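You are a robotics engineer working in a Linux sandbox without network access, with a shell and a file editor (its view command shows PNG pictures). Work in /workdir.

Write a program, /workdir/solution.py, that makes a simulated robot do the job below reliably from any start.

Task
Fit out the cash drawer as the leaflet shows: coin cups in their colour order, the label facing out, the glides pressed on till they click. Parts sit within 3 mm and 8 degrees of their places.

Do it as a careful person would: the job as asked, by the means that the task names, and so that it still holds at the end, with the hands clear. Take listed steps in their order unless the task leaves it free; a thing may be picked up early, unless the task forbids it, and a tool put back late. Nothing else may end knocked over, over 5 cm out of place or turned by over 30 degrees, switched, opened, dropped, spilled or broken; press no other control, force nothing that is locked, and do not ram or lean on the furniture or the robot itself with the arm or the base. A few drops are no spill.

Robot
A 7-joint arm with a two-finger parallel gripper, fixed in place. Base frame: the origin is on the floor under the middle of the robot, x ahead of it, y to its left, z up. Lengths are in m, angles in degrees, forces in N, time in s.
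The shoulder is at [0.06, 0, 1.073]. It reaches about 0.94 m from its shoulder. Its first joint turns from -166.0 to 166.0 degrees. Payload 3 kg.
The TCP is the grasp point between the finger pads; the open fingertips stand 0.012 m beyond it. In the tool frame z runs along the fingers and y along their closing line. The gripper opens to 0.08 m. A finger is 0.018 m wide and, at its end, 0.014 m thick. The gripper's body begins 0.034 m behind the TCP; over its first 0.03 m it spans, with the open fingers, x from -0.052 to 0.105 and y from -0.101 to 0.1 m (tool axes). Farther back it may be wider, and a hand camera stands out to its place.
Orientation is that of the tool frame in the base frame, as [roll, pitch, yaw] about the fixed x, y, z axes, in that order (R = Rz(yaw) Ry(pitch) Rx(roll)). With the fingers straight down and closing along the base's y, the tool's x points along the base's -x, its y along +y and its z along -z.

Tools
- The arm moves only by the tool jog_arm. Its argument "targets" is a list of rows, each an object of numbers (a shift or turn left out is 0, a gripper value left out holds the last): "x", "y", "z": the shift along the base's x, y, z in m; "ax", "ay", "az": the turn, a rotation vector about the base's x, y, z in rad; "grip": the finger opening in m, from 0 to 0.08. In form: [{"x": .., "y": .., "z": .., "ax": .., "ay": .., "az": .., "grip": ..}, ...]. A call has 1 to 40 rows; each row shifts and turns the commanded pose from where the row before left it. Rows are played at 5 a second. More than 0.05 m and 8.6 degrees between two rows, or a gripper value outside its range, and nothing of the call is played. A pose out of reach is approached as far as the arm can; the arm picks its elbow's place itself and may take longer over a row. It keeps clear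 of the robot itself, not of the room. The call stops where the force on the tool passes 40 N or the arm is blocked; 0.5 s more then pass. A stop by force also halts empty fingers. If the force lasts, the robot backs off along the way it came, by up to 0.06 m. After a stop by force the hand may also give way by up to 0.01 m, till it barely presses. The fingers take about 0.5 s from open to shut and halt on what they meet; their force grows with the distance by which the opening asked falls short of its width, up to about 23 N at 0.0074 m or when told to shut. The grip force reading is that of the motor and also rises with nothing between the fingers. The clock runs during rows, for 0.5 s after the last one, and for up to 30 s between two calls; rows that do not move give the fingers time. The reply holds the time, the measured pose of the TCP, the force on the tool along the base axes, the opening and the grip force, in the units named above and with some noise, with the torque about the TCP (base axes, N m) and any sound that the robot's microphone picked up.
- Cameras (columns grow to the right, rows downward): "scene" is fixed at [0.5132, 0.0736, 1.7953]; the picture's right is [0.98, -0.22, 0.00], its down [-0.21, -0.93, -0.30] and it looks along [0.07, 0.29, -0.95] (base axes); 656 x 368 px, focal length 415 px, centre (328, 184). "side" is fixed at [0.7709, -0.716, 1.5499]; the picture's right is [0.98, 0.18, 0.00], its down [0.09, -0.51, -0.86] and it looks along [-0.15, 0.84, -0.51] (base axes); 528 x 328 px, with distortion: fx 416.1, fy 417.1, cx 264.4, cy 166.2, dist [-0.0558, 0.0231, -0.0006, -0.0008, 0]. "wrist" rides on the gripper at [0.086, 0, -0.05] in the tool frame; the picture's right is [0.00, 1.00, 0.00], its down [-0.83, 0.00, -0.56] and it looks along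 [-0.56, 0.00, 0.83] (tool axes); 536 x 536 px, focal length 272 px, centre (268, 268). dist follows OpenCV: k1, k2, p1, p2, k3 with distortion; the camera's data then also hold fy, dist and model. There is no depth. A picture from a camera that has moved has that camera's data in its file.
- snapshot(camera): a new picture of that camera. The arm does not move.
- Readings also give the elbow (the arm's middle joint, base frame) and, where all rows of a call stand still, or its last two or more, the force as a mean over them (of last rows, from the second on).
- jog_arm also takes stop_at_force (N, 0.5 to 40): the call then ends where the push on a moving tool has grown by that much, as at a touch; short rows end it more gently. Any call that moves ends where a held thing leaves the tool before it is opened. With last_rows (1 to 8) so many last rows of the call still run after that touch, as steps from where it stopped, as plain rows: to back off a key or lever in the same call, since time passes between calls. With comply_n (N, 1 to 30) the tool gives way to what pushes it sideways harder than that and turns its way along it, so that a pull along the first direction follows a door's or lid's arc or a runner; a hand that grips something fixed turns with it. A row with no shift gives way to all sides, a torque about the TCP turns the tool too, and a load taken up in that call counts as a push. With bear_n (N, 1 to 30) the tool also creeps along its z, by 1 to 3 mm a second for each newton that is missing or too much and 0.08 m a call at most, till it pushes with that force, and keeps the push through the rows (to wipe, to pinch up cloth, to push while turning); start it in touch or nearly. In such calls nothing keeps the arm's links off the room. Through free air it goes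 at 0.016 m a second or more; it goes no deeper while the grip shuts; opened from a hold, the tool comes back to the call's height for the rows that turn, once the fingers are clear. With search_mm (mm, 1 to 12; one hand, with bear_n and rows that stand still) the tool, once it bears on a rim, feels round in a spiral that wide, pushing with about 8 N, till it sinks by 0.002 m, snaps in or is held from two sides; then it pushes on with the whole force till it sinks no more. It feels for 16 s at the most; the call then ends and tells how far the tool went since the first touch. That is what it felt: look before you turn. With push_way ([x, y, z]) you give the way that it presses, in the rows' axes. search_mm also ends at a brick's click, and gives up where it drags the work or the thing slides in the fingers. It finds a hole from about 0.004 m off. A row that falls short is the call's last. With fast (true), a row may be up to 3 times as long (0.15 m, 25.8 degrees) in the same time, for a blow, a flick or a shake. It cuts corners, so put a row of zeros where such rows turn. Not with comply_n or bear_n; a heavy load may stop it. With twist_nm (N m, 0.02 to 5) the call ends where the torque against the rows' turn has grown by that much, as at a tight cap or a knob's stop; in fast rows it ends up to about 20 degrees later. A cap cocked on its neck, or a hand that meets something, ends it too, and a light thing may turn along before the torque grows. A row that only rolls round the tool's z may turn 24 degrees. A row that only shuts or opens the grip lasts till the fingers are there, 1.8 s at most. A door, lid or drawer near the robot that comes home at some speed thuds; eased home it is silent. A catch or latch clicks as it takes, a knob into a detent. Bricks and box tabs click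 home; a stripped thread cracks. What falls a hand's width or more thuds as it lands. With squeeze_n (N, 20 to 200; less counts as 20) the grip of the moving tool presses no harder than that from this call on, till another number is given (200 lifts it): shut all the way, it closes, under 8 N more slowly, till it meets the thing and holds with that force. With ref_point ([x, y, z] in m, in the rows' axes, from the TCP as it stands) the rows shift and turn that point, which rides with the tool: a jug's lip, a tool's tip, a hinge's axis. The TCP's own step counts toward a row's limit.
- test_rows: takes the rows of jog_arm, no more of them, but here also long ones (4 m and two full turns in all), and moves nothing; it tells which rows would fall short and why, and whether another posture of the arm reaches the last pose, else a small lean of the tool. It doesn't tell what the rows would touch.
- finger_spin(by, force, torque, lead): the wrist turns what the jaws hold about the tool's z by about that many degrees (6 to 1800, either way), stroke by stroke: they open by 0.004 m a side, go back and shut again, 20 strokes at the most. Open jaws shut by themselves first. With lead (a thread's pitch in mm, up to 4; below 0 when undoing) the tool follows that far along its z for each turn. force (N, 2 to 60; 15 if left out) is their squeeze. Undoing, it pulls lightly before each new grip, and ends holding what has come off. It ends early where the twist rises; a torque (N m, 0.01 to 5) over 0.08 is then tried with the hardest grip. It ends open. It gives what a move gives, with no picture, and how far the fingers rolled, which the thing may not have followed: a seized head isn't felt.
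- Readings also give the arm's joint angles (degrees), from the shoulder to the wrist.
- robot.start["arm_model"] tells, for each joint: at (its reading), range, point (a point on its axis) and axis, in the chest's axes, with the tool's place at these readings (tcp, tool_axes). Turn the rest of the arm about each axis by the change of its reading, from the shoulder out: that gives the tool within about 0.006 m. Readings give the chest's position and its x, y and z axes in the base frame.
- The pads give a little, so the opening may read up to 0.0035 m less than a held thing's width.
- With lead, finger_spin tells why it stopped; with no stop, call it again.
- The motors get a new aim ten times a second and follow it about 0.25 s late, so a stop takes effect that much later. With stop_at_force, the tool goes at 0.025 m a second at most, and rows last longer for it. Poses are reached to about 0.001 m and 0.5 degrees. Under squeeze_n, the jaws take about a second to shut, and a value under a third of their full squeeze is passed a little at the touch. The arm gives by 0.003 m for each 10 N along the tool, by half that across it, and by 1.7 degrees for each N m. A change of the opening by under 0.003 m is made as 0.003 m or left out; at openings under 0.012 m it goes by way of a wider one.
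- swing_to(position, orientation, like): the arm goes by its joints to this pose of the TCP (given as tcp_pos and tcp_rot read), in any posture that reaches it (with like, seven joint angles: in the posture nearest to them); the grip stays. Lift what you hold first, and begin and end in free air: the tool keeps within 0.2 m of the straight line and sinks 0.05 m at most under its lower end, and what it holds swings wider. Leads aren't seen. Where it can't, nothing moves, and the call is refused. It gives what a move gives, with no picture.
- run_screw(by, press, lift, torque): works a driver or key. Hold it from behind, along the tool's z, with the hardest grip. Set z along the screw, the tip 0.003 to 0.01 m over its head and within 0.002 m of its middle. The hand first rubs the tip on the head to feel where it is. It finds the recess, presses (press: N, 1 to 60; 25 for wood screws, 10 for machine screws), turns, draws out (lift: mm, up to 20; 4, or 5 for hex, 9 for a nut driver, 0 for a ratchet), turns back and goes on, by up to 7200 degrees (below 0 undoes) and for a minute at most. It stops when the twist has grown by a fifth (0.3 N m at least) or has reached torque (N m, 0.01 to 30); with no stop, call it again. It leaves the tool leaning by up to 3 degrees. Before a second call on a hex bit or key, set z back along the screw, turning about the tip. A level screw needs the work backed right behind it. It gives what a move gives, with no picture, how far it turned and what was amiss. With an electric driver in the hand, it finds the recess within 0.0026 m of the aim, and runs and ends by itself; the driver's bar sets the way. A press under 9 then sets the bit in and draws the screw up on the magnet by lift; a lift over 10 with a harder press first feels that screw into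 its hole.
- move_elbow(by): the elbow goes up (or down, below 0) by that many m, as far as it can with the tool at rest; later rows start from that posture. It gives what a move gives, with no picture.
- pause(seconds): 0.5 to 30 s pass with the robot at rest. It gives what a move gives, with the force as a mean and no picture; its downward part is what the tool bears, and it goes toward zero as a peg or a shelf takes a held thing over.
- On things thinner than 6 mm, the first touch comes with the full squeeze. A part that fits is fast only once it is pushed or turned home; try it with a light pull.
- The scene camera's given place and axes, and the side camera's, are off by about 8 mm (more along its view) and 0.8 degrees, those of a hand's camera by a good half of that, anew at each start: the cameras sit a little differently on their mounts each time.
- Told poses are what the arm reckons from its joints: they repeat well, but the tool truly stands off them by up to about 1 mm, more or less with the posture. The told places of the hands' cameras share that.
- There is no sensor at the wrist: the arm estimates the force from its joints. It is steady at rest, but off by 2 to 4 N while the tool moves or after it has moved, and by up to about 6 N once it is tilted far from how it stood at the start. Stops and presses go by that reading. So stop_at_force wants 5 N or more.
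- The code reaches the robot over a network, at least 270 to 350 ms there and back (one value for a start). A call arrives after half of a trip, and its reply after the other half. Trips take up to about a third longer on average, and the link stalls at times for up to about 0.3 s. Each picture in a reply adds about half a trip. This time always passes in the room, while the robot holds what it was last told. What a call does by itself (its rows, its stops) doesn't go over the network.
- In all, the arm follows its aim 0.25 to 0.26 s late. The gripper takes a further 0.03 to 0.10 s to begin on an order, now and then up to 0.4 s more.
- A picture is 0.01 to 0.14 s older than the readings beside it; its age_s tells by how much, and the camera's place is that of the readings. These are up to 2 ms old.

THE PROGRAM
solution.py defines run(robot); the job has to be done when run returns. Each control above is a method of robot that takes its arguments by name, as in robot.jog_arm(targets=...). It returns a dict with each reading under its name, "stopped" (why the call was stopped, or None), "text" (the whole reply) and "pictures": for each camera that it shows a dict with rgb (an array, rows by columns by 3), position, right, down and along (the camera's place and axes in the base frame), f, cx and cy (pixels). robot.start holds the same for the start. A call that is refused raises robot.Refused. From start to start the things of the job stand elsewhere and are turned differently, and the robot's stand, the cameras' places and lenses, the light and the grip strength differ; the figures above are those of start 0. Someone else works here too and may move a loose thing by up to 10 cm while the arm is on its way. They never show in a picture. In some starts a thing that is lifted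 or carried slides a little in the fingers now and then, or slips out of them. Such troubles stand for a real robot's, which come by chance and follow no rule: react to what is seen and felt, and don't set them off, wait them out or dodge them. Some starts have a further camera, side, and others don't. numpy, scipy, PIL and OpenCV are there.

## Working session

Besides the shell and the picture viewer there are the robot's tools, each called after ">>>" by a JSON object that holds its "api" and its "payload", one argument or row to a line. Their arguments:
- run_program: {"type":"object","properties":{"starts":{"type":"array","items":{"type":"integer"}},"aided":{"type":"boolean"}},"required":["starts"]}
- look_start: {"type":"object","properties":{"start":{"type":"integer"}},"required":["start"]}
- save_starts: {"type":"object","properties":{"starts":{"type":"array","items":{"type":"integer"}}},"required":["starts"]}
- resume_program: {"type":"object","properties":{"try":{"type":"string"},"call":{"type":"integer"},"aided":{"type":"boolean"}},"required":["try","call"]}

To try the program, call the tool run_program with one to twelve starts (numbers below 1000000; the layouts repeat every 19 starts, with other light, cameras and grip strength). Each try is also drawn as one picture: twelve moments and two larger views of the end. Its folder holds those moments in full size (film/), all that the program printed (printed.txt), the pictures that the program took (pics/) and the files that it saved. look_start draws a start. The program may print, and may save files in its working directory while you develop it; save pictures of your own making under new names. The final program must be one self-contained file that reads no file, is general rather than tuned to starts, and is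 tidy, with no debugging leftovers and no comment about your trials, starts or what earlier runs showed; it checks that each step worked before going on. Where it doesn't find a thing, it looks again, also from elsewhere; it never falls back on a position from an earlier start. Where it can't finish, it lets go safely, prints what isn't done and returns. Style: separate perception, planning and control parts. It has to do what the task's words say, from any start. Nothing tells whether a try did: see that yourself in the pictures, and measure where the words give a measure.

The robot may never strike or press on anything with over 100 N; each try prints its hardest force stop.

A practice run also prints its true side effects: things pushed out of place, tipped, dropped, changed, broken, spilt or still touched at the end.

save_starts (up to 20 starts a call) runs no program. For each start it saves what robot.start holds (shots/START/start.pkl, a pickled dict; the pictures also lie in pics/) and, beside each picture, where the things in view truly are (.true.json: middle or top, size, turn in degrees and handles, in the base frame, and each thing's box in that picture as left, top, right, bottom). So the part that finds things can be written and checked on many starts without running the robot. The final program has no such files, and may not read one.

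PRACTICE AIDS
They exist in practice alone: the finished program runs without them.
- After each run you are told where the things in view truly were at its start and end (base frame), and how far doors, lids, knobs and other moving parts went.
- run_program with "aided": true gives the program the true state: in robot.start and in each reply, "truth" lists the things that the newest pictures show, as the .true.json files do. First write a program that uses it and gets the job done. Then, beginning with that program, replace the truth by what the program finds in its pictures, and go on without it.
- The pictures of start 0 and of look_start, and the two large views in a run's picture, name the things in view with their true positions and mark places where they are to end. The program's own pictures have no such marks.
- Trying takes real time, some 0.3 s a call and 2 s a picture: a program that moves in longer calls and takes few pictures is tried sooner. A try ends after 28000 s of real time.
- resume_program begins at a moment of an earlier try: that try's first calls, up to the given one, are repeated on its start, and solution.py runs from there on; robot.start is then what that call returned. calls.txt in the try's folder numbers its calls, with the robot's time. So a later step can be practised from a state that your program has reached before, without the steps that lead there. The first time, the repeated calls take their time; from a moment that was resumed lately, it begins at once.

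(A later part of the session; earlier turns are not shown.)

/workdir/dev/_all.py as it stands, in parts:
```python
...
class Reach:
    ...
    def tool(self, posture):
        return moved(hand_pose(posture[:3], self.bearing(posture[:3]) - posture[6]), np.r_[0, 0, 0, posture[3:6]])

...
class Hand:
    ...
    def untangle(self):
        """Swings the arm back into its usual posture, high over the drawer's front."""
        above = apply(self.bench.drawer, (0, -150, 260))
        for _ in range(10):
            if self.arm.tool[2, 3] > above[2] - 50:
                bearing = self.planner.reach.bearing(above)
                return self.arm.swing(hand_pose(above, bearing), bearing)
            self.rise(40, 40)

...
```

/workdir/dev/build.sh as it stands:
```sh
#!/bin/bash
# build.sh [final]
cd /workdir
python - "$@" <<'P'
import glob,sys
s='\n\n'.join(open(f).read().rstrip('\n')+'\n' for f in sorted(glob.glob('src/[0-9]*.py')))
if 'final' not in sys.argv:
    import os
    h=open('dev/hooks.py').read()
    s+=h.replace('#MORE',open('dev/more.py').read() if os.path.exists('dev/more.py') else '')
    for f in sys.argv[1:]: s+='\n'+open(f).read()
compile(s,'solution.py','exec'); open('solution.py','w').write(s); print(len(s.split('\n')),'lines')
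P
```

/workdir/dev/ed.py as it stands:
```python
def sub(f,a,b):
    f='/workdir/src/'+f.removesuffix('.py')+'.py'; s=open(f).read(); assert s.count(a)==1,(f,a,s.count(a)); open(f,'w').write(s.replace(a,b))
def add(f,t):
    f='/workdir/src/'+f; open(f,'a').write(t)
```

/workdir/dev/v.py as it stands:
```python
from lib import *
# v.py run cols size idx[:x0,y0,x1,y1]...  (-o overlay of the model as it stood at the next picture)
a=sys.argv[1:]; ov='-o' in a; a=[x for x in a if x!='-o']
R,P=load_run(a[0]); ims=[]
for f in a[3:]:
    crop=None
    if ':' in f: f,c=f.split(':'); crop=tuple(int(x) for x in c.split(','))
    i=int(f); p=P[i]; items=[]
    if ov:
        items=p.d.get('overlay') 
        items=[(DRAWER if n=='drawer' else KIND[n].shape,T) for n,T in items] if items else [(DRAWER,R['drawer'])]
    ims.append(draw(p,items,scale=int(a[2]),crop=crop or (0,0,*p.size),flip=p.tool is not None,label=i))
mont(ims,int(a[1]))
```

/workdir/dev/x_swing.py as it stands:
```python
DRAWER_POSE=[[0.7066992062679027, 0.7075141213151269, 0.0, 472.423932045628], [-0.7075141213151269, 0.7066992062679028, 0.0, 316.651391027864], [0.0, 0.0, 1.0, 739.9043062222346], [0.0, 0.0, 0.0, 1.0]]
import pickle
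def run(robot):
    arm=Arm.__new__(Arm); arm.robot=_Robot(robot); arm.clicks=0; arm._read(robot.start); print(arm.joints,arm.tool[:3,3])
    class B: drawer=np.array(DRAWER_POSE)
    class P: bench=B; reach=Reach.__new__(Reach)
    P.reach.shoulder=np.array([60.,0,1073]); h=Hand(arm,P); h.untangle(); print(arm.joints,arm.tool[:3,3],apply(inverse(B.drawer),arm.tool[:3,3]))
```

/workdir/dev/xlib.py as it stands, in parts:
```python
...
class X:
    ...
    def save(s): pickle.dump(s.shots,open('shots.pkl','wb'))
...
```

>>> {"api": "resume_program", "payload": {
  "try": "035_start81",
  "call": 352
}}

```text
start 81: the program ran to its end; ended at 723 s after 10 calls; force stops 0; side effects: none; picture: runs/036_start81/film.png
truly, at the start (base frame, m): long divider middle [0.2, 0.514, 0.767], turned 45.0 degrees; cross divider middle [0.284, 0.428, 0.767], turned 45.0 degrees; cross divider middle [0.255, 0.456, 0.767], turned 45.0 degrees; cross divider middle [0.227, 0.484, 0.767], turned 45.0 degrees; yellow coin cup middle [0.625, 0.14, 0.775], turned -44.0 degrees; note weight middle [0.591, -0.06, 0.77], turned -30.0 degrees; red coin cup middle [0.532, 0.008, 0.775], turned 121.0 degrees; note weight middle [0.639, 0.011, 0.77], turned 35.0 degrees; green coin cup middle [0.677, 0.185, 0.775], turned -45.0 degrees; note weight middle [0.695, 0.063, 0.77], turned 52.0 degrees; blue coin cup middle [0.562, 0.075, 0.775], turned -49.0 degrees; note weight middle [0.743, 0.115, 0.77], turned 41.0 degrees; drawer lock middle [0.41, 0.099, 0.767], turned -45.0 degrees; drawer pull middle [0.331, 0.174, 0.759], turned -45.0 degrees; cash label middle [0.257, 0.257, 0.764], turned -45.0 degrees; drawer glide middle [0.139, 0.519, 0.764], turned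 -22.0 degrees
truly, at the end (base frame, m): long divider middle [0.201, 0.515, 0.767], turned 45.0 degrees; cross divider middle [0.284, 0.428, 0.767], turned 45.0 degrees; cross divider middle [0.255, 0.456, 0.767], turned 45.0 degrees; cross divider middle [0.227, 0.484, 0.767], turned 45.0 degrees; yellow coin cup middle [0.625, 0.14, 0.775], turned -44.0 degrees; note weight middle [0.591, -0.06, 0.77], turned -30.0 degrees; red coin cup middle [0.532, 0.008, 0.775], turned 121.0 degrees; note weight middle [0.639, 0.011, 0.77], turned 35.0 degrees; green coin cup middle [0.677, 0.185, 0.775], turned -45.0 degrees; note weight middle [0.695, 0.063, 0.77], turned 52.0 degrees; blue coin cup middle [0.562, 0.075, 0.775], turned -49.0 degrees; note weight middle [0.743, 0.115, 0.77], turned 41.0 degrees; drawer lock middle [0.41, 0.099, 0.767], turned -45.0 degrees; drawer pull middle [0.331, 0.174, 0.759], turned -45.0 degrees; cash label middle [0.32, 0.295, 0.778], turned -45.0 degrees; drawer glide middle [0.139, 0.519, 0.764], turned -22.0 degrees
[75.6, 31.6, 9.2, 111.5, 163.6, -32.9, -128.3] [146.3 459.4 832.3]
[70.0, 16.7, 14.6, 120.0, 164.4, -32.4, -129.2] [145.6 446.1 915. ] [-322.55 -139.75  175.1 ]
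```

```bash
cd /workdir/dev && cat > e1.py <<'EOF'
from ed import *
sub('75_hand','''        for _ in range(10):
            if self.arm.tool[2, 3] > above[2] - 50:''','''        for _ in range(20):
            if self.arm.tool[2, 3] > above[2] - 90:''')
EOF
python e1.py; cd ..; dev/build.sh dev/x_swing.py
```

```text
2456 lines
```

>>> {"api": "resume_program", "payload": {
  "try": "035_start81",
  "call": 352
}}

```text
start 81: the program ran to its end; ended at 728 s after 11 calls; force stops 0; side effects: none; picture: runs/037_start81/film.png
truly, at the start (base frame, m): long divider middle [0.2, 0.514, 0.767], turned 45.0 degrees; cross divider middle [0.284, 0.428, 0.767], turned 45.0 degrees; cross divider middle [0.255, 0.456, 0.767], turned 45.0 degrees; cross divider middle [0.227, 0.484, 0.767], turned 45.0 degrees; yellow coin cup middle [0.625, 0.14, 0.775], turned -44.0 degrees; note weight middle [0.591, -0.06, 0.77], turned -30.0 degrees; red coin cup middle [0.532, 0.008, 0.775], turned 121.0 degrees; note weight middle [0.639, 0.011, 0.77], turned 35.0 degrees; green coin cup middle [0.677, 0.185, 0.775], turned -45.0 degrees; note weight middle [0.695, 0.063, 0.77], turned 52.0 degrees; blue coin cup middle [0.562, 0.075, 0.775], turned -49.0 degrees; note weight middle [0.743, 0.115, 0.77], turned 41.0 degrees; drawer lock middle [0.41, 0.099, 0.767], turned -45.0 degrees; drawer pull middle [0.331, 0.174, 0.759], turned -45.0 degrees; cash label middle [0.257, 0.257, 0.764], turned -45.0 degrees; drawer glide middle [0.139, 0.519, 0.764], turned -22.0 degrees
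truly, at the end (base frame, m): long divider middle [0.201, 0.515, 0.767], turned 45.0 degrees; cross divider middle [0.284, 0.428, 0.767], turned 45.0 degrees; cross divider middle [0.255, 0.456, 0.767], turned 45.0 degrees; cross divider middle [0.227, 0.484, 0.767], turned 45.0 degrees; yellow coin cup middle [0.625, 0.14, 0.775], turned -44.0 degrees; note weight middle [0.591, -0.06, 0.77], turned -30.0 degrees; red coin cup middle [0.532, 0.008, 0.775], turned 121.0 degrees; note weight middle [0.639, 0.011, 0.77], turned 35.0 degrees; green coin cup middle [0.677, 0.185, 0.775], turned -45.0 degrees; note weight middle [0.695, 0.063, 0.77], turned 52.0 degrees; blue coin cup middle [0.562, 0.075, 0.775], turned -49.0 degrees; note weight middle [0.743, 0.115, 0.77], turned 41.0 degrees; drawer lock middle [0.41, 0.099, 0.767], turned -45.0 degrees; drawer pull middle [0.331, 0.174, 0.759], turned -45.0 degrees; cash label middle [0.32, 0.295, 0.778], turned -45.0 degrees; drawer glide middle [0.139, 0.519, 0.764], turned -22.0 degrees
[75.6, 31.6, 9.2, 111.5, 163.6, -32.9, -128.3] [146.3 459.4 832.3]
[27.4, -25.7, 7.2, 156.0, 4.2, 49.5, -3.4] [ 366.7  210.4 1000. ] [   0.46 -149.89  260.1 ]
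```

```bash
cd /workdir && cat dev/sm.py; ls runs/035_start83; dev/build.sh; rm -rf dev/src_037; cp -r src dev/src_037; df -h . | tail -1
```

```text
import sys,re,glob
# sm.py runprefix : one line per anomaly
for d in sorted(glob.glob('/workdir/runs/'+sys.argv[1]+'*'),key=lambda s:int(s.split('start')[-1])):
    L=open(d+'/log.txt').read().split('\n'); name=d.split('/')[-1]; out=[]; kind=''; blocked=0; call=''; pr=[]; t=0
    for l in L:
        m=re.match(r'\[(\d+)\]',l)
        if m: call=m.group(1)
        m=re.search(r' t=([\d.]+)',l)
        if m: t=float(m.group(1))
        if 'TAKEN' in l: kind=l.split('TAKEN ')[1].split(' [')[0].replace(' None',''); blocked=0; c0=call
        if l.startswith('[') and "'stop_at_force': 8" in l and 'force on the tool' in l: blocked+=1
        if 'search_mm' in l: out.append(f'{call}:feel {kind}')
        if 'INSERTED' in l and blocked>(1 if 'label' not in l else 0): out.append(f'{call}:{kind} {blocked} touches')
        if 'SETBACK in' in l and not re.search('in (fetch|set_down) ',l) or 'in fetch' in l and 'gripped' in l: out.append(f'{call}:'+l.split('SETBACK in ')[1])
        if 'left the tool' in l: out.append(f'{call}:SLIP {kind} '+l.split('F [')[0].split('  ')[-1])
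        if 'passed its limit' in l or 'blocked' in l: out.append(f'{call}:HARD '+l.split('|')[-1][:70])
        if 'SECURE' in l and 'False' in l: out.append(f'{call}:'+l.strip()[:70])
        if 'SET DOWN' in l: out.append(f'{call}:stopover')
        if 'in_hand' in l:
            v=[float(x) for x in re.search(r'in_hand \[(.*?)\]',l).group(1).split()]
            if abs(v[2])>1.6: out.append(f'{call}:slide {kind} {v[2]} '+l.split(']',2)[-1][-42:])
        if 'PRESSED' in l:
            v=[float(x) for x in l[l.index('[')+1:-1].split()]; pr.append(v[0])
            if v[1]>2.5 or '.5 [' in l: out.append(f'{call}:'+l.strip())
        if 'heard' in l and 'snap' not in l: out.append(f'{call}:'+l[l.index('heard'):][:30])
        if 'SURVEY' in l and not l.endswith('19'): out.append(l.strip())
        if 'Traceback' in l: out.append('CRASH')
    snaps=sum('heard: snap' in l for l in L)
    print(name,f'calls {call} t {t:.0f} snaps {snaps} presses {len(pr)} [{min(pr or [0])},{max(pr or [0])}]',open(d+'/printed.txt').read().strip()[-160:].replace('\n',' '))
    for o in out: print('     ',o)
calls.txt
data.pkl
film
film.png
log.txt
pics
printed.txt
rgb0.pkl
rgb1.pkl
solution.py
2448 lines
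/dev/vda        252G  3.8G   78G   5% /
```

>>> {"api": "run_program", "payload": {
  "starts": [84,85,86,87,88,89]
}}

```text
start 84: the program ran to its end; ended at 1095 s after 512 calls; force stops 0; side effects: none; picture: runs/038_start84/film.png
truly, at the start (base frame, m): long divider middle [0.235, 0.62, 0.767], turned 45.0 degrees; cross divider middle [0.319, 0.534, 0.767], turned 45.0 degrees; cross divider middle [0.291, 0.562, 0.767], turned 45.0 degrees; cross divider middle [0.262, 0.59, 0.767], turned 45.0 degrees; yellow coin cup middle [0.664, 0.25, 0.775], turned -40.0 degrees; note weight middle [0.629, 0.074, 0.77], turned 23.0 degrees; red coin cup middle [0.558, 0.136, 0.775], turned -45.0 degrees; note weight middle [0.674, 0.121, 0.77], turned 40.0 degrees; green coin cup middle [0.713, 0.291, 0.775], turned -45.0 degrees; note weight middle [0.709, 0.158, 0.77], turned 42.0 degrees; blue coin cup middle [0.611, 0.197, 0.775], turned -61.0 degrees; note weight middle [0.757, 0.226, 0.77], turned 152.0 degrees; drawer lock middle [0.446, 0.205, 0.767], turned -45.0 degrees; drawer pull middle [0.366, 0.28, 0.759], turned -45.0 degrees; cash label middle [0.292, 0.363, 0.764], turned -45.0 degrees; drawer glide middle [0.153, 0.605, 0.764], turned 21.0 degrees
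truly, at the end (base frame, m): long divider middle [0.475, 0.39, 0.768], turned -45.0 degrees; cross divider middle [0.457, 0.474, 0.768], turned 45.0 degrees; cross divider middle [0.508, 0.423, 0.768], turned 45.0 degrees; cross divider middle [0.559, 0.373, 0.768], turned 45.0 degrees; yellow coin cup middle [0.379, 0.447, 0.769], turned -45.0 degrees; note weight middle [0.468, 0.536, 0.764], turned -45.0 degrees; red coin cup middle [0.43, 0.397, 0.769], turned -45.0 degrees; note weight middle [0.518, 0.485, 0.764], turned -45.0 degrees; green coin cup middle [0.481, 0.346, 0.769], turned -45.0 degrees; note weight middle [0.569, 0.434, 0.764], turned -45.0 degrees; blue coin cup middle [0.532, 0.295, 0.769], turned -45.0 degrees; note weight middle [0.621, 0.383, 0.764], turned -45.0 degrees; drawer lock middle [0.491, 0.279, 0.785], turned -45.0 degrees; drawer pull middle [0.408, 0.322, 0.772], turned -45.0 degrees; cash label middle [0.356, 0.4, 0.778], turned -45.0 degrees; drawer glide middle [0.674, 0.37, 0.799], turned -28.0 degrees
The drawer is fitted out.

start 85: the program ran to its end; ended at 983 s after 474 calls; force stops 0; side effects: none; picture: runs/038_start85/film.png
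truly, at the start (base frame, m): long divider middle [0.306, 0.62, 0.767], turned 45.0 degrees; cross divider middle [0.39, 0.534, 0.767], turned 45.0 degrees; cross divider middle [0.361, 0.562, 0.767], turned 45.0 degrees; cross divider middle [0.333, 0.59, 0.767], turned 45.0 degrees; yellow coin cup middle [0.732, 0.24, 0.775], turned -45.0 degrees; note weight middle [0.663, 0.082, 0.77], turned -35.0 degrees; red coin cup middle [0.613, 0.144, 0.775], turned 38.0 degrees; note weight middle [0.754, 0.13, 0.77], turned 35.0 degrees; green coin cup middle [0.771, 0.292, 0.775], turned -42.0 degrees; note weight middle [0.804, 0.179, 0.77], turned 46.0 degrees; blue coin cup middle [0.68, 0.188, 0.775], turned -45.0 degrees; note weight middle [0.847, 0.227, 0.77], turned -105.0 degrees; drawer lock middle [0.516, 0.205, 0.767], turned -45.0 degrees; drawer pull middle [0.437, 0.28, 0.759], turned -45.0 degrees; cash label middle [0.363, 0.363, 0.764], turned -45.0 degrees; drawer glide middle [0.31, 0.675, 0.764], turned -82.0 degrees
truly, at the end (base frame, m): long divider middle [0.546, 0.39, 0.768], turned -45.0 degrees; cross divider middle [0.528, 0.474, 0.768], turned 45.0 degrees; cross divider middle [0.579, 0.423, 0.768], turned 45.0 degrees; cross divider middle [0.63, 0.372, 0.768], turned 45.0 degrees; yellow coin cup middle [0.449, 0.448, 0.769], turned -45.0 degrees; note weight middle [0.539, 0.536, 0.764], turned -45.0 degrees; red coin cup middle [0.501, 0.396, 0.769], turned 135.0 degrees; note weight middle [0.589, 0.485, 0.764], turned -45.0 degrees; green coin cup middle [0.552, 0.345, 0.769], turned -45.0 degrees; note weight middle [0.64, 0.434, 0.764], turned -45.0 degrees; blue coin cup middle [0.602, 0.294, 0.769], turned -45.0 degrees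; note weight middle [0.691, 0.383, 0.764], turned -46.0 degrees; drawer lock middle [0.562, 0.279, 0.785], turned -45.0 degrees; drawer pull middle [0.478, 0.322, 0.772], turned -45.0 degrees; cash label middle [0.426, 0.401, 0.778], turned -45.0 degrees; drawer glide middle [0.414, 0.478, 0.799], turned -93.0 degrees
The drawer is fitted out.

start 86: the program ran to its end; ended at 1044 s after 511 calls; force stops 0; side effects: none; picture: runs/038_start86/film.png
truly, at the start (base frame, m): long divider middle [0.2, 0.585, 0.767], turned 45.0 degrees; cross divider middle [0.284, 0.499, 0.767], turned 45.0 degrees; cross divider middle [0.255, 0.527, 0.767], turned 45.0 degrees; cross divider middle [0.227, 0.555, 0.767], turned 45.0 degrees; yellow coin cup middle [0.619, 0.197, 0.775], turned -39.0 degrees; note weight middle [0.604, 0.029, 0.77], turned 52.0 degrees; red coin cup middle [0.514, 0.086, 0.775], turned -161.0 degrees; note weight middle [0.631, 0.076, 0.77], turned 50.0 degrees; green coin cup middle [0.677, 0.256, 0.775], turned -45.0 degrees; note weight middle [0.706, 0.154, 0.77], turned 44.0 degrees; blue coin cup middle [0.559, 0.152, 0.775], turned -49.0 degrees; note weight middle [0.75, 0.19, 0.77], turned 44.0 degrees; drawer lock middle [0.41, 0.17, 0.767], turned -45.0 degrees; drawer pull middle [0.331, 0.245, 0.759], turned -45.0 degrees; cash label middle [0.257, 0.327, 0.764], turned -45.0 degrees; drawer glide middle [0.131, 0.453, 0.764], turned 46.0 degrees
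truly, at the end (base frame, m): long divider middle [0.439, 0.355, 0.768], turned -45.0 degrees; cross divider middle [0.421, 0.439, 0.768], turned 45.0 degrees; cross divider middle [0.473, 0.388, 0.768], turned 45.0 degrees; cross divider middle [0.524, 0.337, 0.768], turned 45.0 degrees; yellow coin cup middle [0.344, 0.412, 0.769], turned -45.0 degrees; note weight middle [0.432, 0.5, 0.764], turned -45.0 degrees; red coin cup middle [0.396, 0.36, 0.769], turned -45.0 degrees; note weight middle [0.483, 0.449, 0.764], turned -45.0 degrees; green coin cup middle [0.446, 0.31, 0.769], turned -45.0 degrees; note weight middle [0.534, 0.399, 0.764], turned -45.0 degrees; blue coin cup middle [0.496, 0.259, 0.769], turned -45.0 degrees; note weight middle [0.584, 0.348, 0.764], turned -45.0 degrees; drawer lock middle [0.456, 0.244, 0.785], turned -45.0 degrees; drawer pull middle [0.372, 0.286, 0.772], turned -45.0 degrees; cash label middle [0.319, 0.365, 0.778], turned -45.0 degrees; drawer glide middle [0.419, 0.554, 0.799], turned 15.0 degrees
The drawer is fitted out.

start 87: the program ran to its end; ended at 1455 s after 701 calls; force stops 0; side effects: none; picture: runs/038_start87/film.png
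truly, at the start (base frame, m): long divider middle [0.235, 0.62, 0.767], turned 45.0 degrees; cross divider middle [0.319, 0.534, 0.767], turned 45.0 degrees; cross divider middle [0.291, 0.562, 0.767], turned 45.0 degrees; cross divider middle [0.262, 0.59, 0.767], turned 45.0 degrees; yellow coin cup middle [0.668, 0.239, 0.775], turned -41.0 degrees; note weight middle [0.626, 0.064, 0.77], turned 176.0 degrees; red coin cup middle [0.518, 0.136, 0.775], turned 99.0 degrees; note weight middle [0.705, 0.118, 0.77], turned 34.0 degrees; green coin cup middle [0.713, 0.291, 0.775], turned -45.0 degrees; note weight middle [0.744, 0.186, 0.77], turned 49.0 degrees; blue coin cup middle [0.593, 0.189, 0.775], turned -42.0 degrees; note weight middle [0.78, 0.225, 0.77], turned 42.0 degrees; drawer lock middle [0.446, 0.205, 0.767], turned -45.0 degrees; drawer pull middle [0.366, 0.28, 0.759], turned -45.0 degrees; cash label middle [0.292, 0.363, 0.764], turned -45.0 degrees; drawer glide middle [0.186, 0.475, 0.764], turned -109.0 degrees
truly, at the end (base frame, m): long divider middle [0.475, 0.39, 0.768], turned -45.0 degrees; cross divider middle [0.457, 0.474, 0.768], turned 45.0 degrees; cross divider middle [0.508, 0.423, 0.768], turned 45.0 degrees; cross divider middle [0.559, 0.372, 0.768], turned 45.0 degrees; yellow coin cup middle [0.379, 0.446, 0.769], turned -44.0 degrees; note weight middle [0.468, 0.535, 0.764], turned -45.0 degrees; red coin cup middle [0.431, 0.397, 0.769], turned 135.0 degrees; note weight middle [0.518, 0.484, 0.764], turned -45.0 degrees; green coin cup middle [0.481, 0.345, 0.769], turned -45.0 degrees; note weight middle [0.569, 0.434, 0.764], turned -45.0 degrees; blue coin cup middle [0.532, 0.294, 0.769], turned -45.0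 degrees; note weight middle [0.62, 0.383, 0.764], turned -45.0 degrees; drawer lock middle [0.491, 0.279, 0.785], turned -45.0 degrees; drawer pull middle [0.366, 0.28, 0.759], turned -45.0 degrees; cash label middle [0.355, 0.4, 0.778], turned -45.0 degrees; drawer glide middle [0.186, 0.475, 0.764], turned -109.0 degrees
Stopped: no pull was found.
Not fitted: 1 pull, 4 glides.

start 88: the program ran to its end; ended at 985 s after 468 calls; force stops 0; side effects: none; picture: runs/038_start88/film.png
truly, at the start (base frame, m): long divider middle [0.271, 0.655, 0.767], turned 45.0 degrees; cross divider middle [0.354, 0.569, 0.767], turned 45.0 degrees; cross divider middle [0.326, 0.598, 0.767], turned 45.0 degrees; cross divider middle [0.298, 0.626, 0.767], turned 45.0 degrees; yellow coin cup middle [0.703, 0.275, 0.775], turned -40.0 degrees; note weight middle [0.668, 0.094, 0.77], turned 134.0 degrees; red coin cup middle [0.611, 0.162, 0.775], turned -30.0 degrees; note weight middle [0.725, 0.166, 0.77], turned 45.0 degrees; green coin cup middle [0.745, 0.325, 0.775], turned -46.0 degrees; note weight middle [0.772, 0.209, 0.77], turned 52.0 degrees; blue coin cup middle [0.652, 0.223, 0.775], turned -51.0 degrees; note weight middle [0.822, 0.264, 0.77], turned 45.0 degrees; drawer lock middle [0.481, 0.241, 0.767], turned -45.0 degrees; drawer pull middle [0.401, 0.316, 0.759], turned -45.0 degrees; cash label middle [0.327, 0.398, 0.764], turned -45.0 degrees; drawer glide middle [0.279, 0.699, 0.764], turned 61.0 degrees
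truly, at the end (base frame, m): long divider middle [0.51, 0.425, 0.768], turned -45.0 degrees; cross divider middle [0.493, 0.51, 0.768], turned 45.0 degrees; cross divider middle [0.543, 0.459, 0.768], turned 45.0 degrees; cross divider middle [0.595, 0.408, 0.768], turned 45.0 degrees; yellow coin cup middle [0.414, 0.483, 0.769], turned -45.0 degrees; note weight middle [0.503, 0.571, 0.764], turned -45.0 degrees; red coin cup middle [0.465, 0.431, 0.769], turned -45.0 degrees; note weight middle [0.554, 0.521, 0.764], turned -46.0 degrees; green coin cup middle [0.517, 0.381, 0.769], turned -45.0 degrees; note weight middle [0.605, 0.47, 0.764], turned -45.0 degrees; blue coin cup middle [0.568, 0.33, 0.769], turned -45.0 degrees; note weight middle [0.655, 0.419, 0.764], turned -46.0 degrees; drawer lock middle [0.526, 0.314, 0.785], turned -45.0 degrees; drawer pull middle [0.443, 0.357, 0.772], turned -45.0 degrees; cash label middle [0.391, 0.436, 0.778], turned -45.0 degrees; drawer glide middle [0.379, 0.513, 0.799], turned 41.0 degrees
The drawer is fitted out.

start 89: the program ran to its end; ended at 977 s after 476 calls; force stops 0; side effects: none; picture: runs/038_start89/film.png
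truly, at the start (base frame, m): long divider middle [0.2, 0.655, 0.767], turned 45.0 degrees; cross divider middle [0.284, 0.569, 0.767], turned 45.0 degrees; cross divider middle [0.255, 0.598, 0.767], turned 45.0 degrees; cross divider middle [0.227, 0.626, 0.767], turned 45.0 degrees; yellow coin cup middle [0.616, 0.282, 0.775], turned -91.0 degrees; note weight middle [0.564, 0.118, 0.77], turned -9.0 degrees; red coin cup middle [0.518, 0.182, 0.775], turned 50.0 degrees; note weight middle [0.64, 0.149, 0.77], turned 40.0 degrees; green coin cup middle [0.677, 0.327, 0.775], turned -45.0 degrees; note weight middle [0.694, 0.222, 0.77], turned 38.0 degrees; blue coin cup middle [0.574, 0.223, 0.775], turned -45.0 degrees; note weight middle [0.757, 0.232, 0.77], turned -135.0 degrees; drawer lock middle [0.41, 0.241, 0.767], turned -45.0 degrees; drawer pull middle [0.331, 0.316, 0.759], turned -45.0 degrees; cash label middle [0.257, 0.398, 0.764], turned -45.0 degrees; drawer glide middle [0.16, 0.491, 0.764], turned 32.0 degrees
truly, at the end (base frame, m): long divider middle [0.44, 0.425, 0.768], turned 135.0 degrees; cross divider middle [0.422, 0.51, 0.768], turned 45.0 degrees; cross divider middle [0.473, 0.459, 0.768], turned 45.0 degrees; cross divider middle [0.524, 0.408, 0.768], turned 45.0 degrees; yellow coin cup middle [0.344, 0.483, 0.769], turned -45.0 degrees; note weight middle [0.433, 0.571, 0.764], turned -45.0 degrees; red coin cup middle [0.395, 0.431, 0.769], turned 135.0 degrees; note weight middle [0.483, 0.52, 0.764], turned -45.0 degrees; green coin cup middle [0.446, 0.38, 0.769], turned -45.0 degrees; note weight middle [0.534, 0.469, 0.764], turned -45.0 degrees; blue coin cup middle [0.497, 0.33, 0.769], turned -45.0 degrees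; note weight middle [0.585, 0.418, 0.764], turned -46.0 degrees; drawer lock middle [0.456, 0.314, 0.785], turned -45.0 degrees; drawer pull middle [0.372, 0.357, 0.772], turned -45.0 degrees; cash label middle [0.32, 0.436, 0.778], turned -45.0 degrees; drawer glide middle [0.42, 0.624, 0.799], turned 5.0 degrees
The drawer is fitted out.
```

```bash
cd /workdir; python dev/sm.py 038; grep -h "PRESSED label\|SECURE label" runs/038*/log.txt; grep -n -A3 -B3 "refit pull" runs/038_start87/log.txt | cut -c1-170 | head -20; grep REVIEW runs/038_start87/log.txt | tail -10 | cut -c1-120
```

```text
038_start84 calls 512 t 1071 snaps 4 presses 11 [-0.66,0.5] The drawer is fitted out.
      209:stopover
      229:SECURE note weight False [-0.03 -0.15  0.34 -0.   -0.    9.7 ]
      256:note weight brass 2 touches
038_start85 calls 474 t 957 snaps 4 presses 11 [-0.92,1.17] The drawer is fitted out.
038_start86 calls 511 t 1021 snaps 4 presses 11 [-0.61,0.97] The drawer is fitted out.
      121:SLIP cross divider  81.57] 
      121:travel the arm was stopped on its way
      121:lower the arm was stopped on its way
038_start87 calls 701 t 1452 snaps 0 presses 6 [-0.98,1.04] Stopped: no pull was found. Not fitted: 1 pull, 4 glides.
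      231:SLIP coin cup yellow [217.24 -21.42 109.32] 
      231:travel the arm was stopped on its way
      231:lower the arm was stopped on its way
      395:sight the pull is not where it was
      405:sight the pull is not where it was
      415:sight the pull is not where it was
      450:sight the pull is not where it was
      477:sight the pull is not where it was
      542:fetch the pull can't be gripped where it is
      561:sight the pull is not where it was
      615:sight the pull is not where it was
038_start88 calls 468 t 958 snaps 4 presses 11 [-0.67,0.22] The drawer is fitted out.
038_start89 calls 476 t 954 snaps 4 presses 11 [-0.08,0.63] The drawer is fitted out.
  PRESSED label 10 [0.5  0.26]
  SECURE label True [-0.1   0.1   0.06 -0.   -0.   -0.05]
  PRESSED label 10 [1.17 0.05]
  SECURE label True [-0.44  0.25  0.05 -0.   -0.    0.23]
  PRESSED label 10 [0.97 0.53]
  SECURE label True [-0.52 -0.07  0.05 -0.   -0.    0.05]
  PRESSED label 10 [1.04 0.29]
  SECURE label True [-0.26  0.08  0.06 -0.   -0.    0.17]
  PRESSED label 10 [0.22 0.65]
  SECURE label True [-0.76  0.17  0.03 -0.    0.    0.18]
  PRESSED label 10 [0.63 0.49]
  SECURE label True [-0.67  0.4   0.05  0.   -0.    0.18]
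467-[392] jog_arm 14  [   0.35 -203.88   83.52] F [1.0, -0.4, -1.0] op 0.0 
468-[393] jog_arm 1  [   0.2  -203.88   83.62] F [0.9, -0.5, -1.2] op 0.0801 
469-[395] pic 58 t=805.9 q=[29.3, 9.0, 12.0, 153.6, -5.9, 17.8, 1.5]
470:  refit pull False [0. 0. 0. 0. 0. 0.] [(np.float64(0.5), 74)] 
471-  SETBACK in sight the pull is not where it was
472-  SETBACK in fetch the pull is not where it was
473-[396] jog_arm 4  [  -0.15 -204.09  110.02] F [0.0, -2.6, -0.5] op 0.0801 
--
478-  REVIEW pull [  -0. -204.] [('', [1, -189, 7])] missing []
479-[403] jog_arm 14  [   1.55 -207.35   86.62] F [-0.1, -0.6, -1.9] op 0.0801 
480-[405] pic 61 t=822.7 q=[29.3, 8.0, 11.9, 154.3, -6.5, 18.1, 1.9]
481:  refit pull False [0. 0. 0. 0. 0. 0.] [(np.float64(0.46), 68)] 
482-  SETBACK in sight the pull is not where it was
483-  SETBACK in fetch the pull is not where it was
484-[406] jog_arm 3  [   1.33 -207.7   109.42] F [1.4, -0.5, -1.7] op 0.0801 
--
489-  REVIEW pull [   1. -208.] [('', [1, -189, 6])] missing []
490-[413] jog_arm 13  [   0.84 -207.06   86.72] F [-0.4, -0.9, -1.1] op 0.0801 
491-[415] pic 64 t=838.7 q=[26.5, 8.2, 14.5, 154.3, -6.4, 17.8, 1.8]
492:  refit pull False [0. 0. 0. 0. 0. 0.] [(np.float64(0.43), 64)] 
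  REVIEW pull [-300. -150.] [] missing ['pull']
  REVIEW pull [ 0. 40.] [('', [10, -183, 11])] missing []
  REVIEW pull [   9. -168.] [] missing ['pull']
  REVIEW pull [   0. -198.] [] missing ['pull']
  REVIEW pull [   0. -150.] [] missing ['pull']
  REVIEW pull [ 0. 40.] [] missing ['pull']
  REVIEW pull [ 300. -150.] [] missing ['pull']
  REVIEW pull [-300. -150.] [] missing ['pull']
  REVIEW pull [300.  40.] [] missing ['pull']
  REVIEW pull [-300.   40.] [] missing ['pull']
```

```bash
cd /workdir/dev && grep -h "refit pull" ../runs/03[018]_*/log.txt | sed 's/np.float64//' | awk '{print $3,$(NF>12?11:NF-1),$(NF>12?12:NF)}' | tr '\n' ' ' | cut -c1-900; echo; grep -n "def pull_shape" -A22 ../src/20_shapes.py; I=$(grep -B1 -m1 "refit pull" ../runs/038_start88/log.txt | head -1 | awk '{print $3}'); python v.py 038_start88 1 500 -o $I:118,150,418,450 >/dev/null; cp ../view/a.png ../view/b.png; python v.py 038_start87 2 500 58:118,150,418,450 -o 58:118,150,418,450 >/dev/null; python - <<'EOF'
from PIL import Image
a,b=Image.open('/workdir/view/a.png'),Image.open('/workdir/view/b.png'); c=Image.new('RGB',(a.width+b.width,a.height)); c.paste(a,(0,0)); c.paste(b,(a.width,0)); c.save('/workdir/view/a.png')
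EOF
```

```text
True [((0.93), 138)] False 60)] est-true False 35)] est-true False 43)] est-true False 45)] est-true False 53)] est-true False 47)] est-true False 39)] est-true False 42)] est-true False 20)] est-true False 30)] est-true False 30)] est-true True [((0.8), 119)] True [((0.96), 142)] True 129)] est-true True 119)] est-true True 133)] est-true True 128)] est-true True [((0.88), 130)] True 130)] est-true True 138)] est-true True 138)] est-true True [((0.87), 129)] True [((0.79), 117)] True [((0.94), 139)] False [((0.5), 74)] False [((0.46), 68)] False [((0.43), 64)] False [((0.41), 60)] False [((0.45), 67)] False [((0.39), 57)] False [((0.36), 54)] True [((0.89), 131)] True [((0.79), 117)] 

135:def pull_shape():
136-    """The pull's frame lies midway between the tips of its pins."""
137-    shape = Shape(1.5)
138-    for x in (-31.9, 31.9):
139-        shape.ring((x, 0, 29.05), 3.95).flank((x, 0, 21), (x, 0, 27.5), 5.35).rod((x, 0, 20), (x, 0, 28.3), 5.25)
140-        shape.flank((x, 0, 12), (x, 0, 19), 3.0).rod((x, 0, 0), (x, 0, 20), 2.9)
141-        shape.flank((x, -7, 24.1), (x, -19, 24.1), 3.75).rod((x, 0, 24.1), (x, -24, 24.1), 3.7)
142-    return shape.flank((-24, -25.85, 24.1), (24, -25.85, 24.1), 3.95).rod((-30, -25.85, 24.1), (30, -25.85, 24.1), 3.8)
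143-
144-
145-def glide_shape():
146-    return Shape(1.5).ring(12 * Z, 6.85).body(np.vstack([circle(8, 0), circle(8, 10.7), circle(6.85, 12)]))
147-
148-
149-FINGERTIP = 12.0
150-
151-
152-def finger_shape(opening):
153-    """The two fingers, in the tool frame."""
154-    shape, gap = Shape(), opening / 2
155-    shape.margin = 0.0
156-    for side in (-1, 1):
157-        shape.block((-10, side * (gap - 0.3), -10), (10, side * (gap + 14.5), 12))
```

View /workdir/view/a.png

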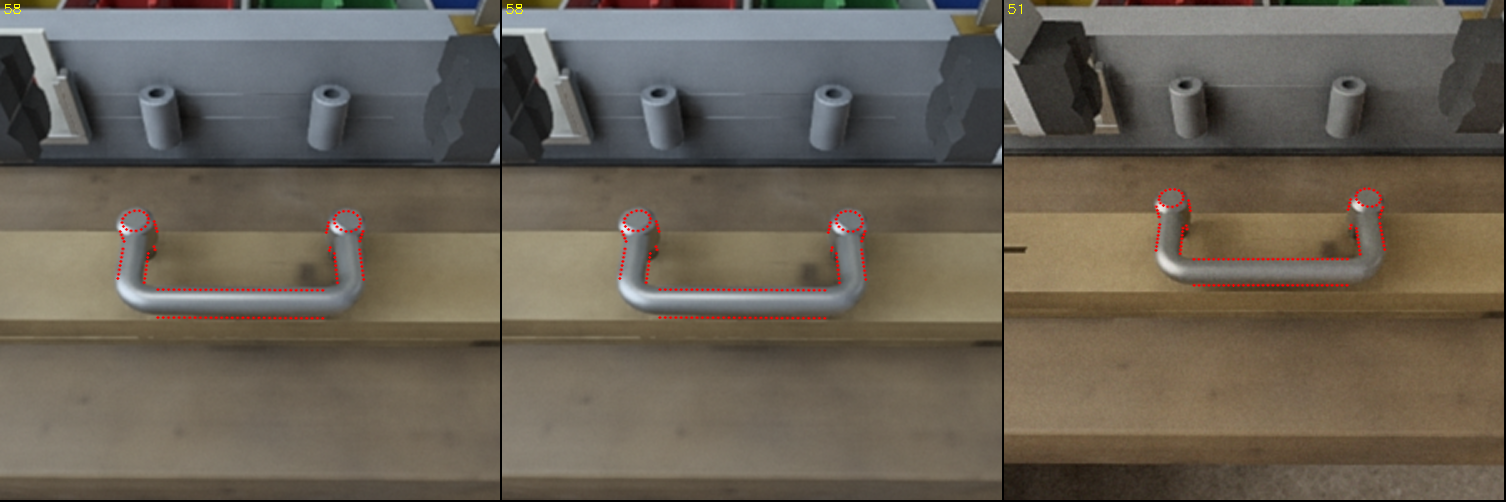

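```bash
cd /workdir && sed -n 68,186p src/30_pictures.py; cat src/35_search.py
```

```text
    def colours(self, points):
        """The colours at points of the base frame."""
        px = self.project(points).astype(np.float32).reshape(-1, points.shape[-2], 2)
        return cv2.remap(self.rgb, px, None, cv2.INTER_LINEAR).reshape(points.shape).astype(np.float32)

    def gradients(self, blur):
        """Products of the colour gradients (xx, xy, yy), and the gradient of brightness."""
        if blur not in self._gradients:
            smooth = cv2.GaussianBlur(self.tone, (0, 0), blur)
            gx, gy = (cv2.Sobel(smooth, cv2.CV_32F, *d) / 8 for d in ((1, 0), (0, 1)))
            self._gradients[blur] = (np.dstack([(a * b).mean(2) for a, b in ((gx, gx), (gx, gy), (gy, gy))]),
                                     np.dstack([gx.mean(2), gy.mean(2)]))
        return self._gradients[blur]

    def contrast(self, pixels, normals, lights, blur):
        """From 0 to 1: how clearly an edge with these normals and lights passes through the pixels."""
        px = pixels.astype(np.float32).reshape(-1, pixels.shape[-2], 2)
        g, slope = (cv2.remap(m, px, None, cv2.INTER_LINEAR).reshape(pixels.shape[:-1] + (-1,))
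                    for m in self.gradients(blur))
        nx, ny = normals[..., 0], normals[..., 1]
        across = g[..., 0] * nx * nx + 2 * g[..., 1] * nx * ny + g[..., 2] * ny * ny
        clear = np.sqrt(np.maximum(across - 2 * (g[..., 0] + g[..., 2] - across), 0))
        clear = np.where(lights * (slope[..., 0] * nx + slope[..., 1] * ny) < 0, 0.1 * clear, clear)
        return clear / (clear + 6.0 / (0.8 + blur))

    def edges_near(self, pixels, normals, lights, reach):
        """For each pixel, the distance along its normal to the edge that stands out, and its strength."""
        taps = span(reach + 1.5, 0.5)
        along = normals[:, ::-1] * (1, -1)
        px = (pixels[:, None, None] + taps[:, None, None] * normals[:, None, None]
              + span(2, 1)[:, None] * along[:, None, None])
        samples = cv2.remap(self.linear, px.astype(np.float32).reshape(len(px), -1, 2), None,
                            cv2.INTER_CUBIC, borderMode=cv2.BORDER_REPLICATE)
        profile = samples.reshape(len(px), len(taps), -1, 3).mean(2)
        rise = (profile[:, 4:] - profile[:, :-4] + profile[:, 3:-1] - profile[:, 1:-3]) / 3
        slope, taps = np.sqrt((rise ** 2).mean(2)), taps[3:-3]
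        left, mid, right = slope[:, :-2], slope[:, 1:-1], slope[:, 2:]
        level = np.maximum(profile[:, 3:-3].mean(2), 1.0)
        merit = np.where((mid >= left) & (mid > right), mid, 0) * 8 / GAMMA * level ** (0.5 / GAMMA - 1)
        merit[lights[:, None] * rise[:, 1:-1].sum(2) < 0] = 0
        best = (np.sqrt(merit) * np.exp(-0.5 * (taps / (0.8 * reach)) ** 2)).argmax(1)
        left, mid, right, merit = (a[np.arange(len(px)), best] for a in (left, mid, right, merit))
        fine = 0.25 * (left - right) / np.minimum(left - 2 * mid + right, -1e-6)
        return taps[best] + np.clip(fine, -0.25, 0.25), merit


class Sighting:
    """The part of a shape's outline that shows in a picture when the shape stands at a pose."""

    def __init__(self, picture, shape, T, others=()):
        self.picture = picture
        points, tangents, lights = shape.outline(apply(inverse(T), picture.eye))
        self.total = len(points)
        shown = picture.shows(apply(T, points), others)
        self.points, self.tangents, self.lights = points[shown], tangents[shown], lights[shown]

    def image(self, T):
        """Pixels and their normals for a pose, or for a stack of poses, in the base frame."""
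        local = inverse(self.picture.camera) @ T
        R, t = np.swapaxes(local[..., :3, :3], -1, -2), local[..., None, :3, 3]
        pixels = self.picture.pixels(self.points @ R + t)
        run = self.picture.pixels((self.points + 0.1 * self.tangents) @ R + t) - pixels
        return pixels, unit(run[..., ::-1] * (1, -1))

    def scores(self, poses, blur):
        """Mean edge contrast along the outline for each pose."""
        if len(self.points) == 0:
            return np.zeros(len(poses))
        chunks = np.array_split(poses, 1 + len(poses) * len(self.points) // 200000)
        return np.concatenate([self.picture.contrast(*self.image(c), self.lights, blur).mean(1) for c in chunks])

    def match(self, T, reach):
        """Pairs the outline with the nearest edges of the picture."""
        self.pixels, self.normals = self.image(T)
        self.distance, self.strength = np.zeros(0), np.zeros(0)
        if len(self.points):
            self.distance, self.strength = self.picture.edges_near(self.pixels, self.normals, self.lights, reach)
        self.weight = np.clip((self.strength - 1.0) / 4.0, 0, 1)
        return self

    def misfit(self, T):
        pixels = self.picture.pixels(apply(inverse(self.picture.camera) @ T, self.points))
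        return ((pixels - self.pixels) * self.normals).sum(1) - self.distance


class Fit:
    """What a fit found: its parameters, their covariance, and how much of the outline lay on edges."""

    def __init__(self, x, covariance, good):
        self.x, self.covariance = x, covariance
        self.count, self.support = int(good.sum()), good.sum() / max(len(good), 1)
        self.merit = self.support ** 2 * self.count


def fit_edges(views, placement, prior, start=None, reaches=(4, 2.5, 2)):
    """Finds the parameters that lay shapes on the pictures' edges.

    views are (picture, shape, hiding things); placement(x) gives one pose for each of them;
    prior is the spread that each parameter is expected to have about zero.
    """
    prior = np.asarray(prior, float)
    x = np.zeros(len(prior)) if start is None else np.array(start, float)
    for reach in reaches:
        seen = [Sighting(p, shape, T, others).match(T, reach)
                for (p, shape, others), T in zip(views, placement(x))]

        def misfit(at):
            return np.concatenate([s.misfit(T) for s, T in zip(seen, placement(at))])

        trust = np.concatenate([s.weight for s in seen])
        error = misfit(x)
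        J = np.stack([(misfit(x + 0.01 * e) - error) / 0.01 for e in np.eye(len(x))], 1)
        step = np.zeros(len(x))
        for scale in np.geomspace(reach / 2, reach / 4, 8):
            w = 2.0 * trust / (1 + ((error + J @ step) / scale) ** 2) ** 2
            H = J.T @ (J * w[:, None]) + np.diag(prior ** -2)
            step = -np.linalg.solve(H, J.T @ (w * error) + x / prior ** 2)
        x, error = x + step, error + J @ step
    return Fit(x, np.linalg.inv(H), (abs(error) < 1.0) & (trust > 0.2))
def sweep(pictures, shape, frame, region, levels, yaws, cell, blur, count=6, others=(), apart=(12, 12)):
    """The likeliest upright poses of a shape in a region (x0, x1, y0, y1) of a frame, by its edges.

    Gives (evidence, pose) pairs, the best first, that lie this far apart along the shape's x or y.
    """
    pad = int(np.linalg.norm(np.vstack(shape.corners)[:, :2], axis=1).max() / cell) + 3
    xs, ys = (low + cell * np.arange(-pad, int((high - low) / cell) + 1 + pad) for low, high in (region[:2], region[2:]))
    nx, ny, ground = len(xs) - 2 * pad, len(ys) - 2 * pad, grid(xs, ys, [0]).reshape(len(xs), len(ys), 3)
    storey = max(cell, 3.0)

    @functools.cache
    def layer(picture, height):
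        points = apply(frame, ground + height * storey * Z)
        shown = picture.shows(points[::2, ::2].reshape(-1, 3), others).reshape(points[::2, ::2].shape[:2])
        pixels = picture.project(points)
        runs = [(picture.project(points + 0.1 * axis) - pixels).astype(np.float32) for axis in frame[:3, :3].T]
        return pixels, runs, shown.repeat(2, 0).repeat(2, 1)[:len(xs), :len(ys)]

    @functools.cache
    def response(picture, height, heading, light):
        pixels, runs, shown = layer(picture, height)
        run = runs[2] if heading is None else math.cos(heading) * runs[0] + math.sin(heading) * runs[1]
        return np.where(shown, picture.contrast(pixels, unit(run[..., ::-1] * (1, -1)), light, blur) - 0.25, 0).astype(np.float32)

    best, choice = np.full((nx, ny), -np.inf), np.zeros((nx, ny, 2))
    for yaw in yaws:
        turn = upright(0, 0, 0, yaw)
        middle = frame @ upright(np.mean(region[:2]), np.mean(region[2:]), np.mean(levels), yaw)
        marks = []
        for picture in pictures:
            points, tangents, lights = shape.outline(apply(inverse(middle), picture.eye))
            pick = np.unique(np.linspace(0, len(points) - 1, 90).astype(int))
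            for point, tangent, light in zip(apply(turn, points[pick]), apply(turn, tangents[pick]), lights[pick]):
                half, step = divmod(round(math.atan2(tangent[1], tangent[0]) * 8 / math.pi), 8)
                heading, sense = (None, np.sign(tangent[2])) if abs(tangent[2]) > 0.7 else (step * math.pi / 8, (-1) ** half)
                marks.append((picture, point[2], heading, light * sense, *(pad + np.round(point[:2] / cell).astype(int))))
        for level in levels:
            total = np.zeros((nx, ny), np.float32)
            for picture, z, heading, light, i, j in marks:
                total += response(picture, round((level + z) / storey), heading, light)[i:i + nx, j:j + ny]
            total *= len(pictures) / len(marks)
            choice[total > best] = level, yaw
            best = np.maximum(best, total)
    found, places = [], ground[pad:pad + nx, pad:pad + ny]
    while len(found) < count and best.max() > 0:
        i, j = np.unravel_index(best.argmax(), best.shape)
        T = upright(*places[i, j, :2], *choice[i, j])
        found.append((best[i, j], frame @ T))
        best[(abs(apply(inverse(T), places)[..., :2]) < apart).all(-1)] = 0
    return found


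def settle(pictures, shape, T, prior, others=(), reaches=(4, 2.5, 2), pivot=(0, 0, 0)):
    """Refines a shape's pose; prior is its spread along and about the shape's own axes. Gives the pose and the fit."""
    def placement(x):
        return [T @ about(pivot, x)] * len(pictures)

    fit = fit_edges([(picture, shape, others) for picture in pictures], placement, np.maximum(prior, 1e-3), reaches=reaches)
    return placement(fit.x)[0], fit
```

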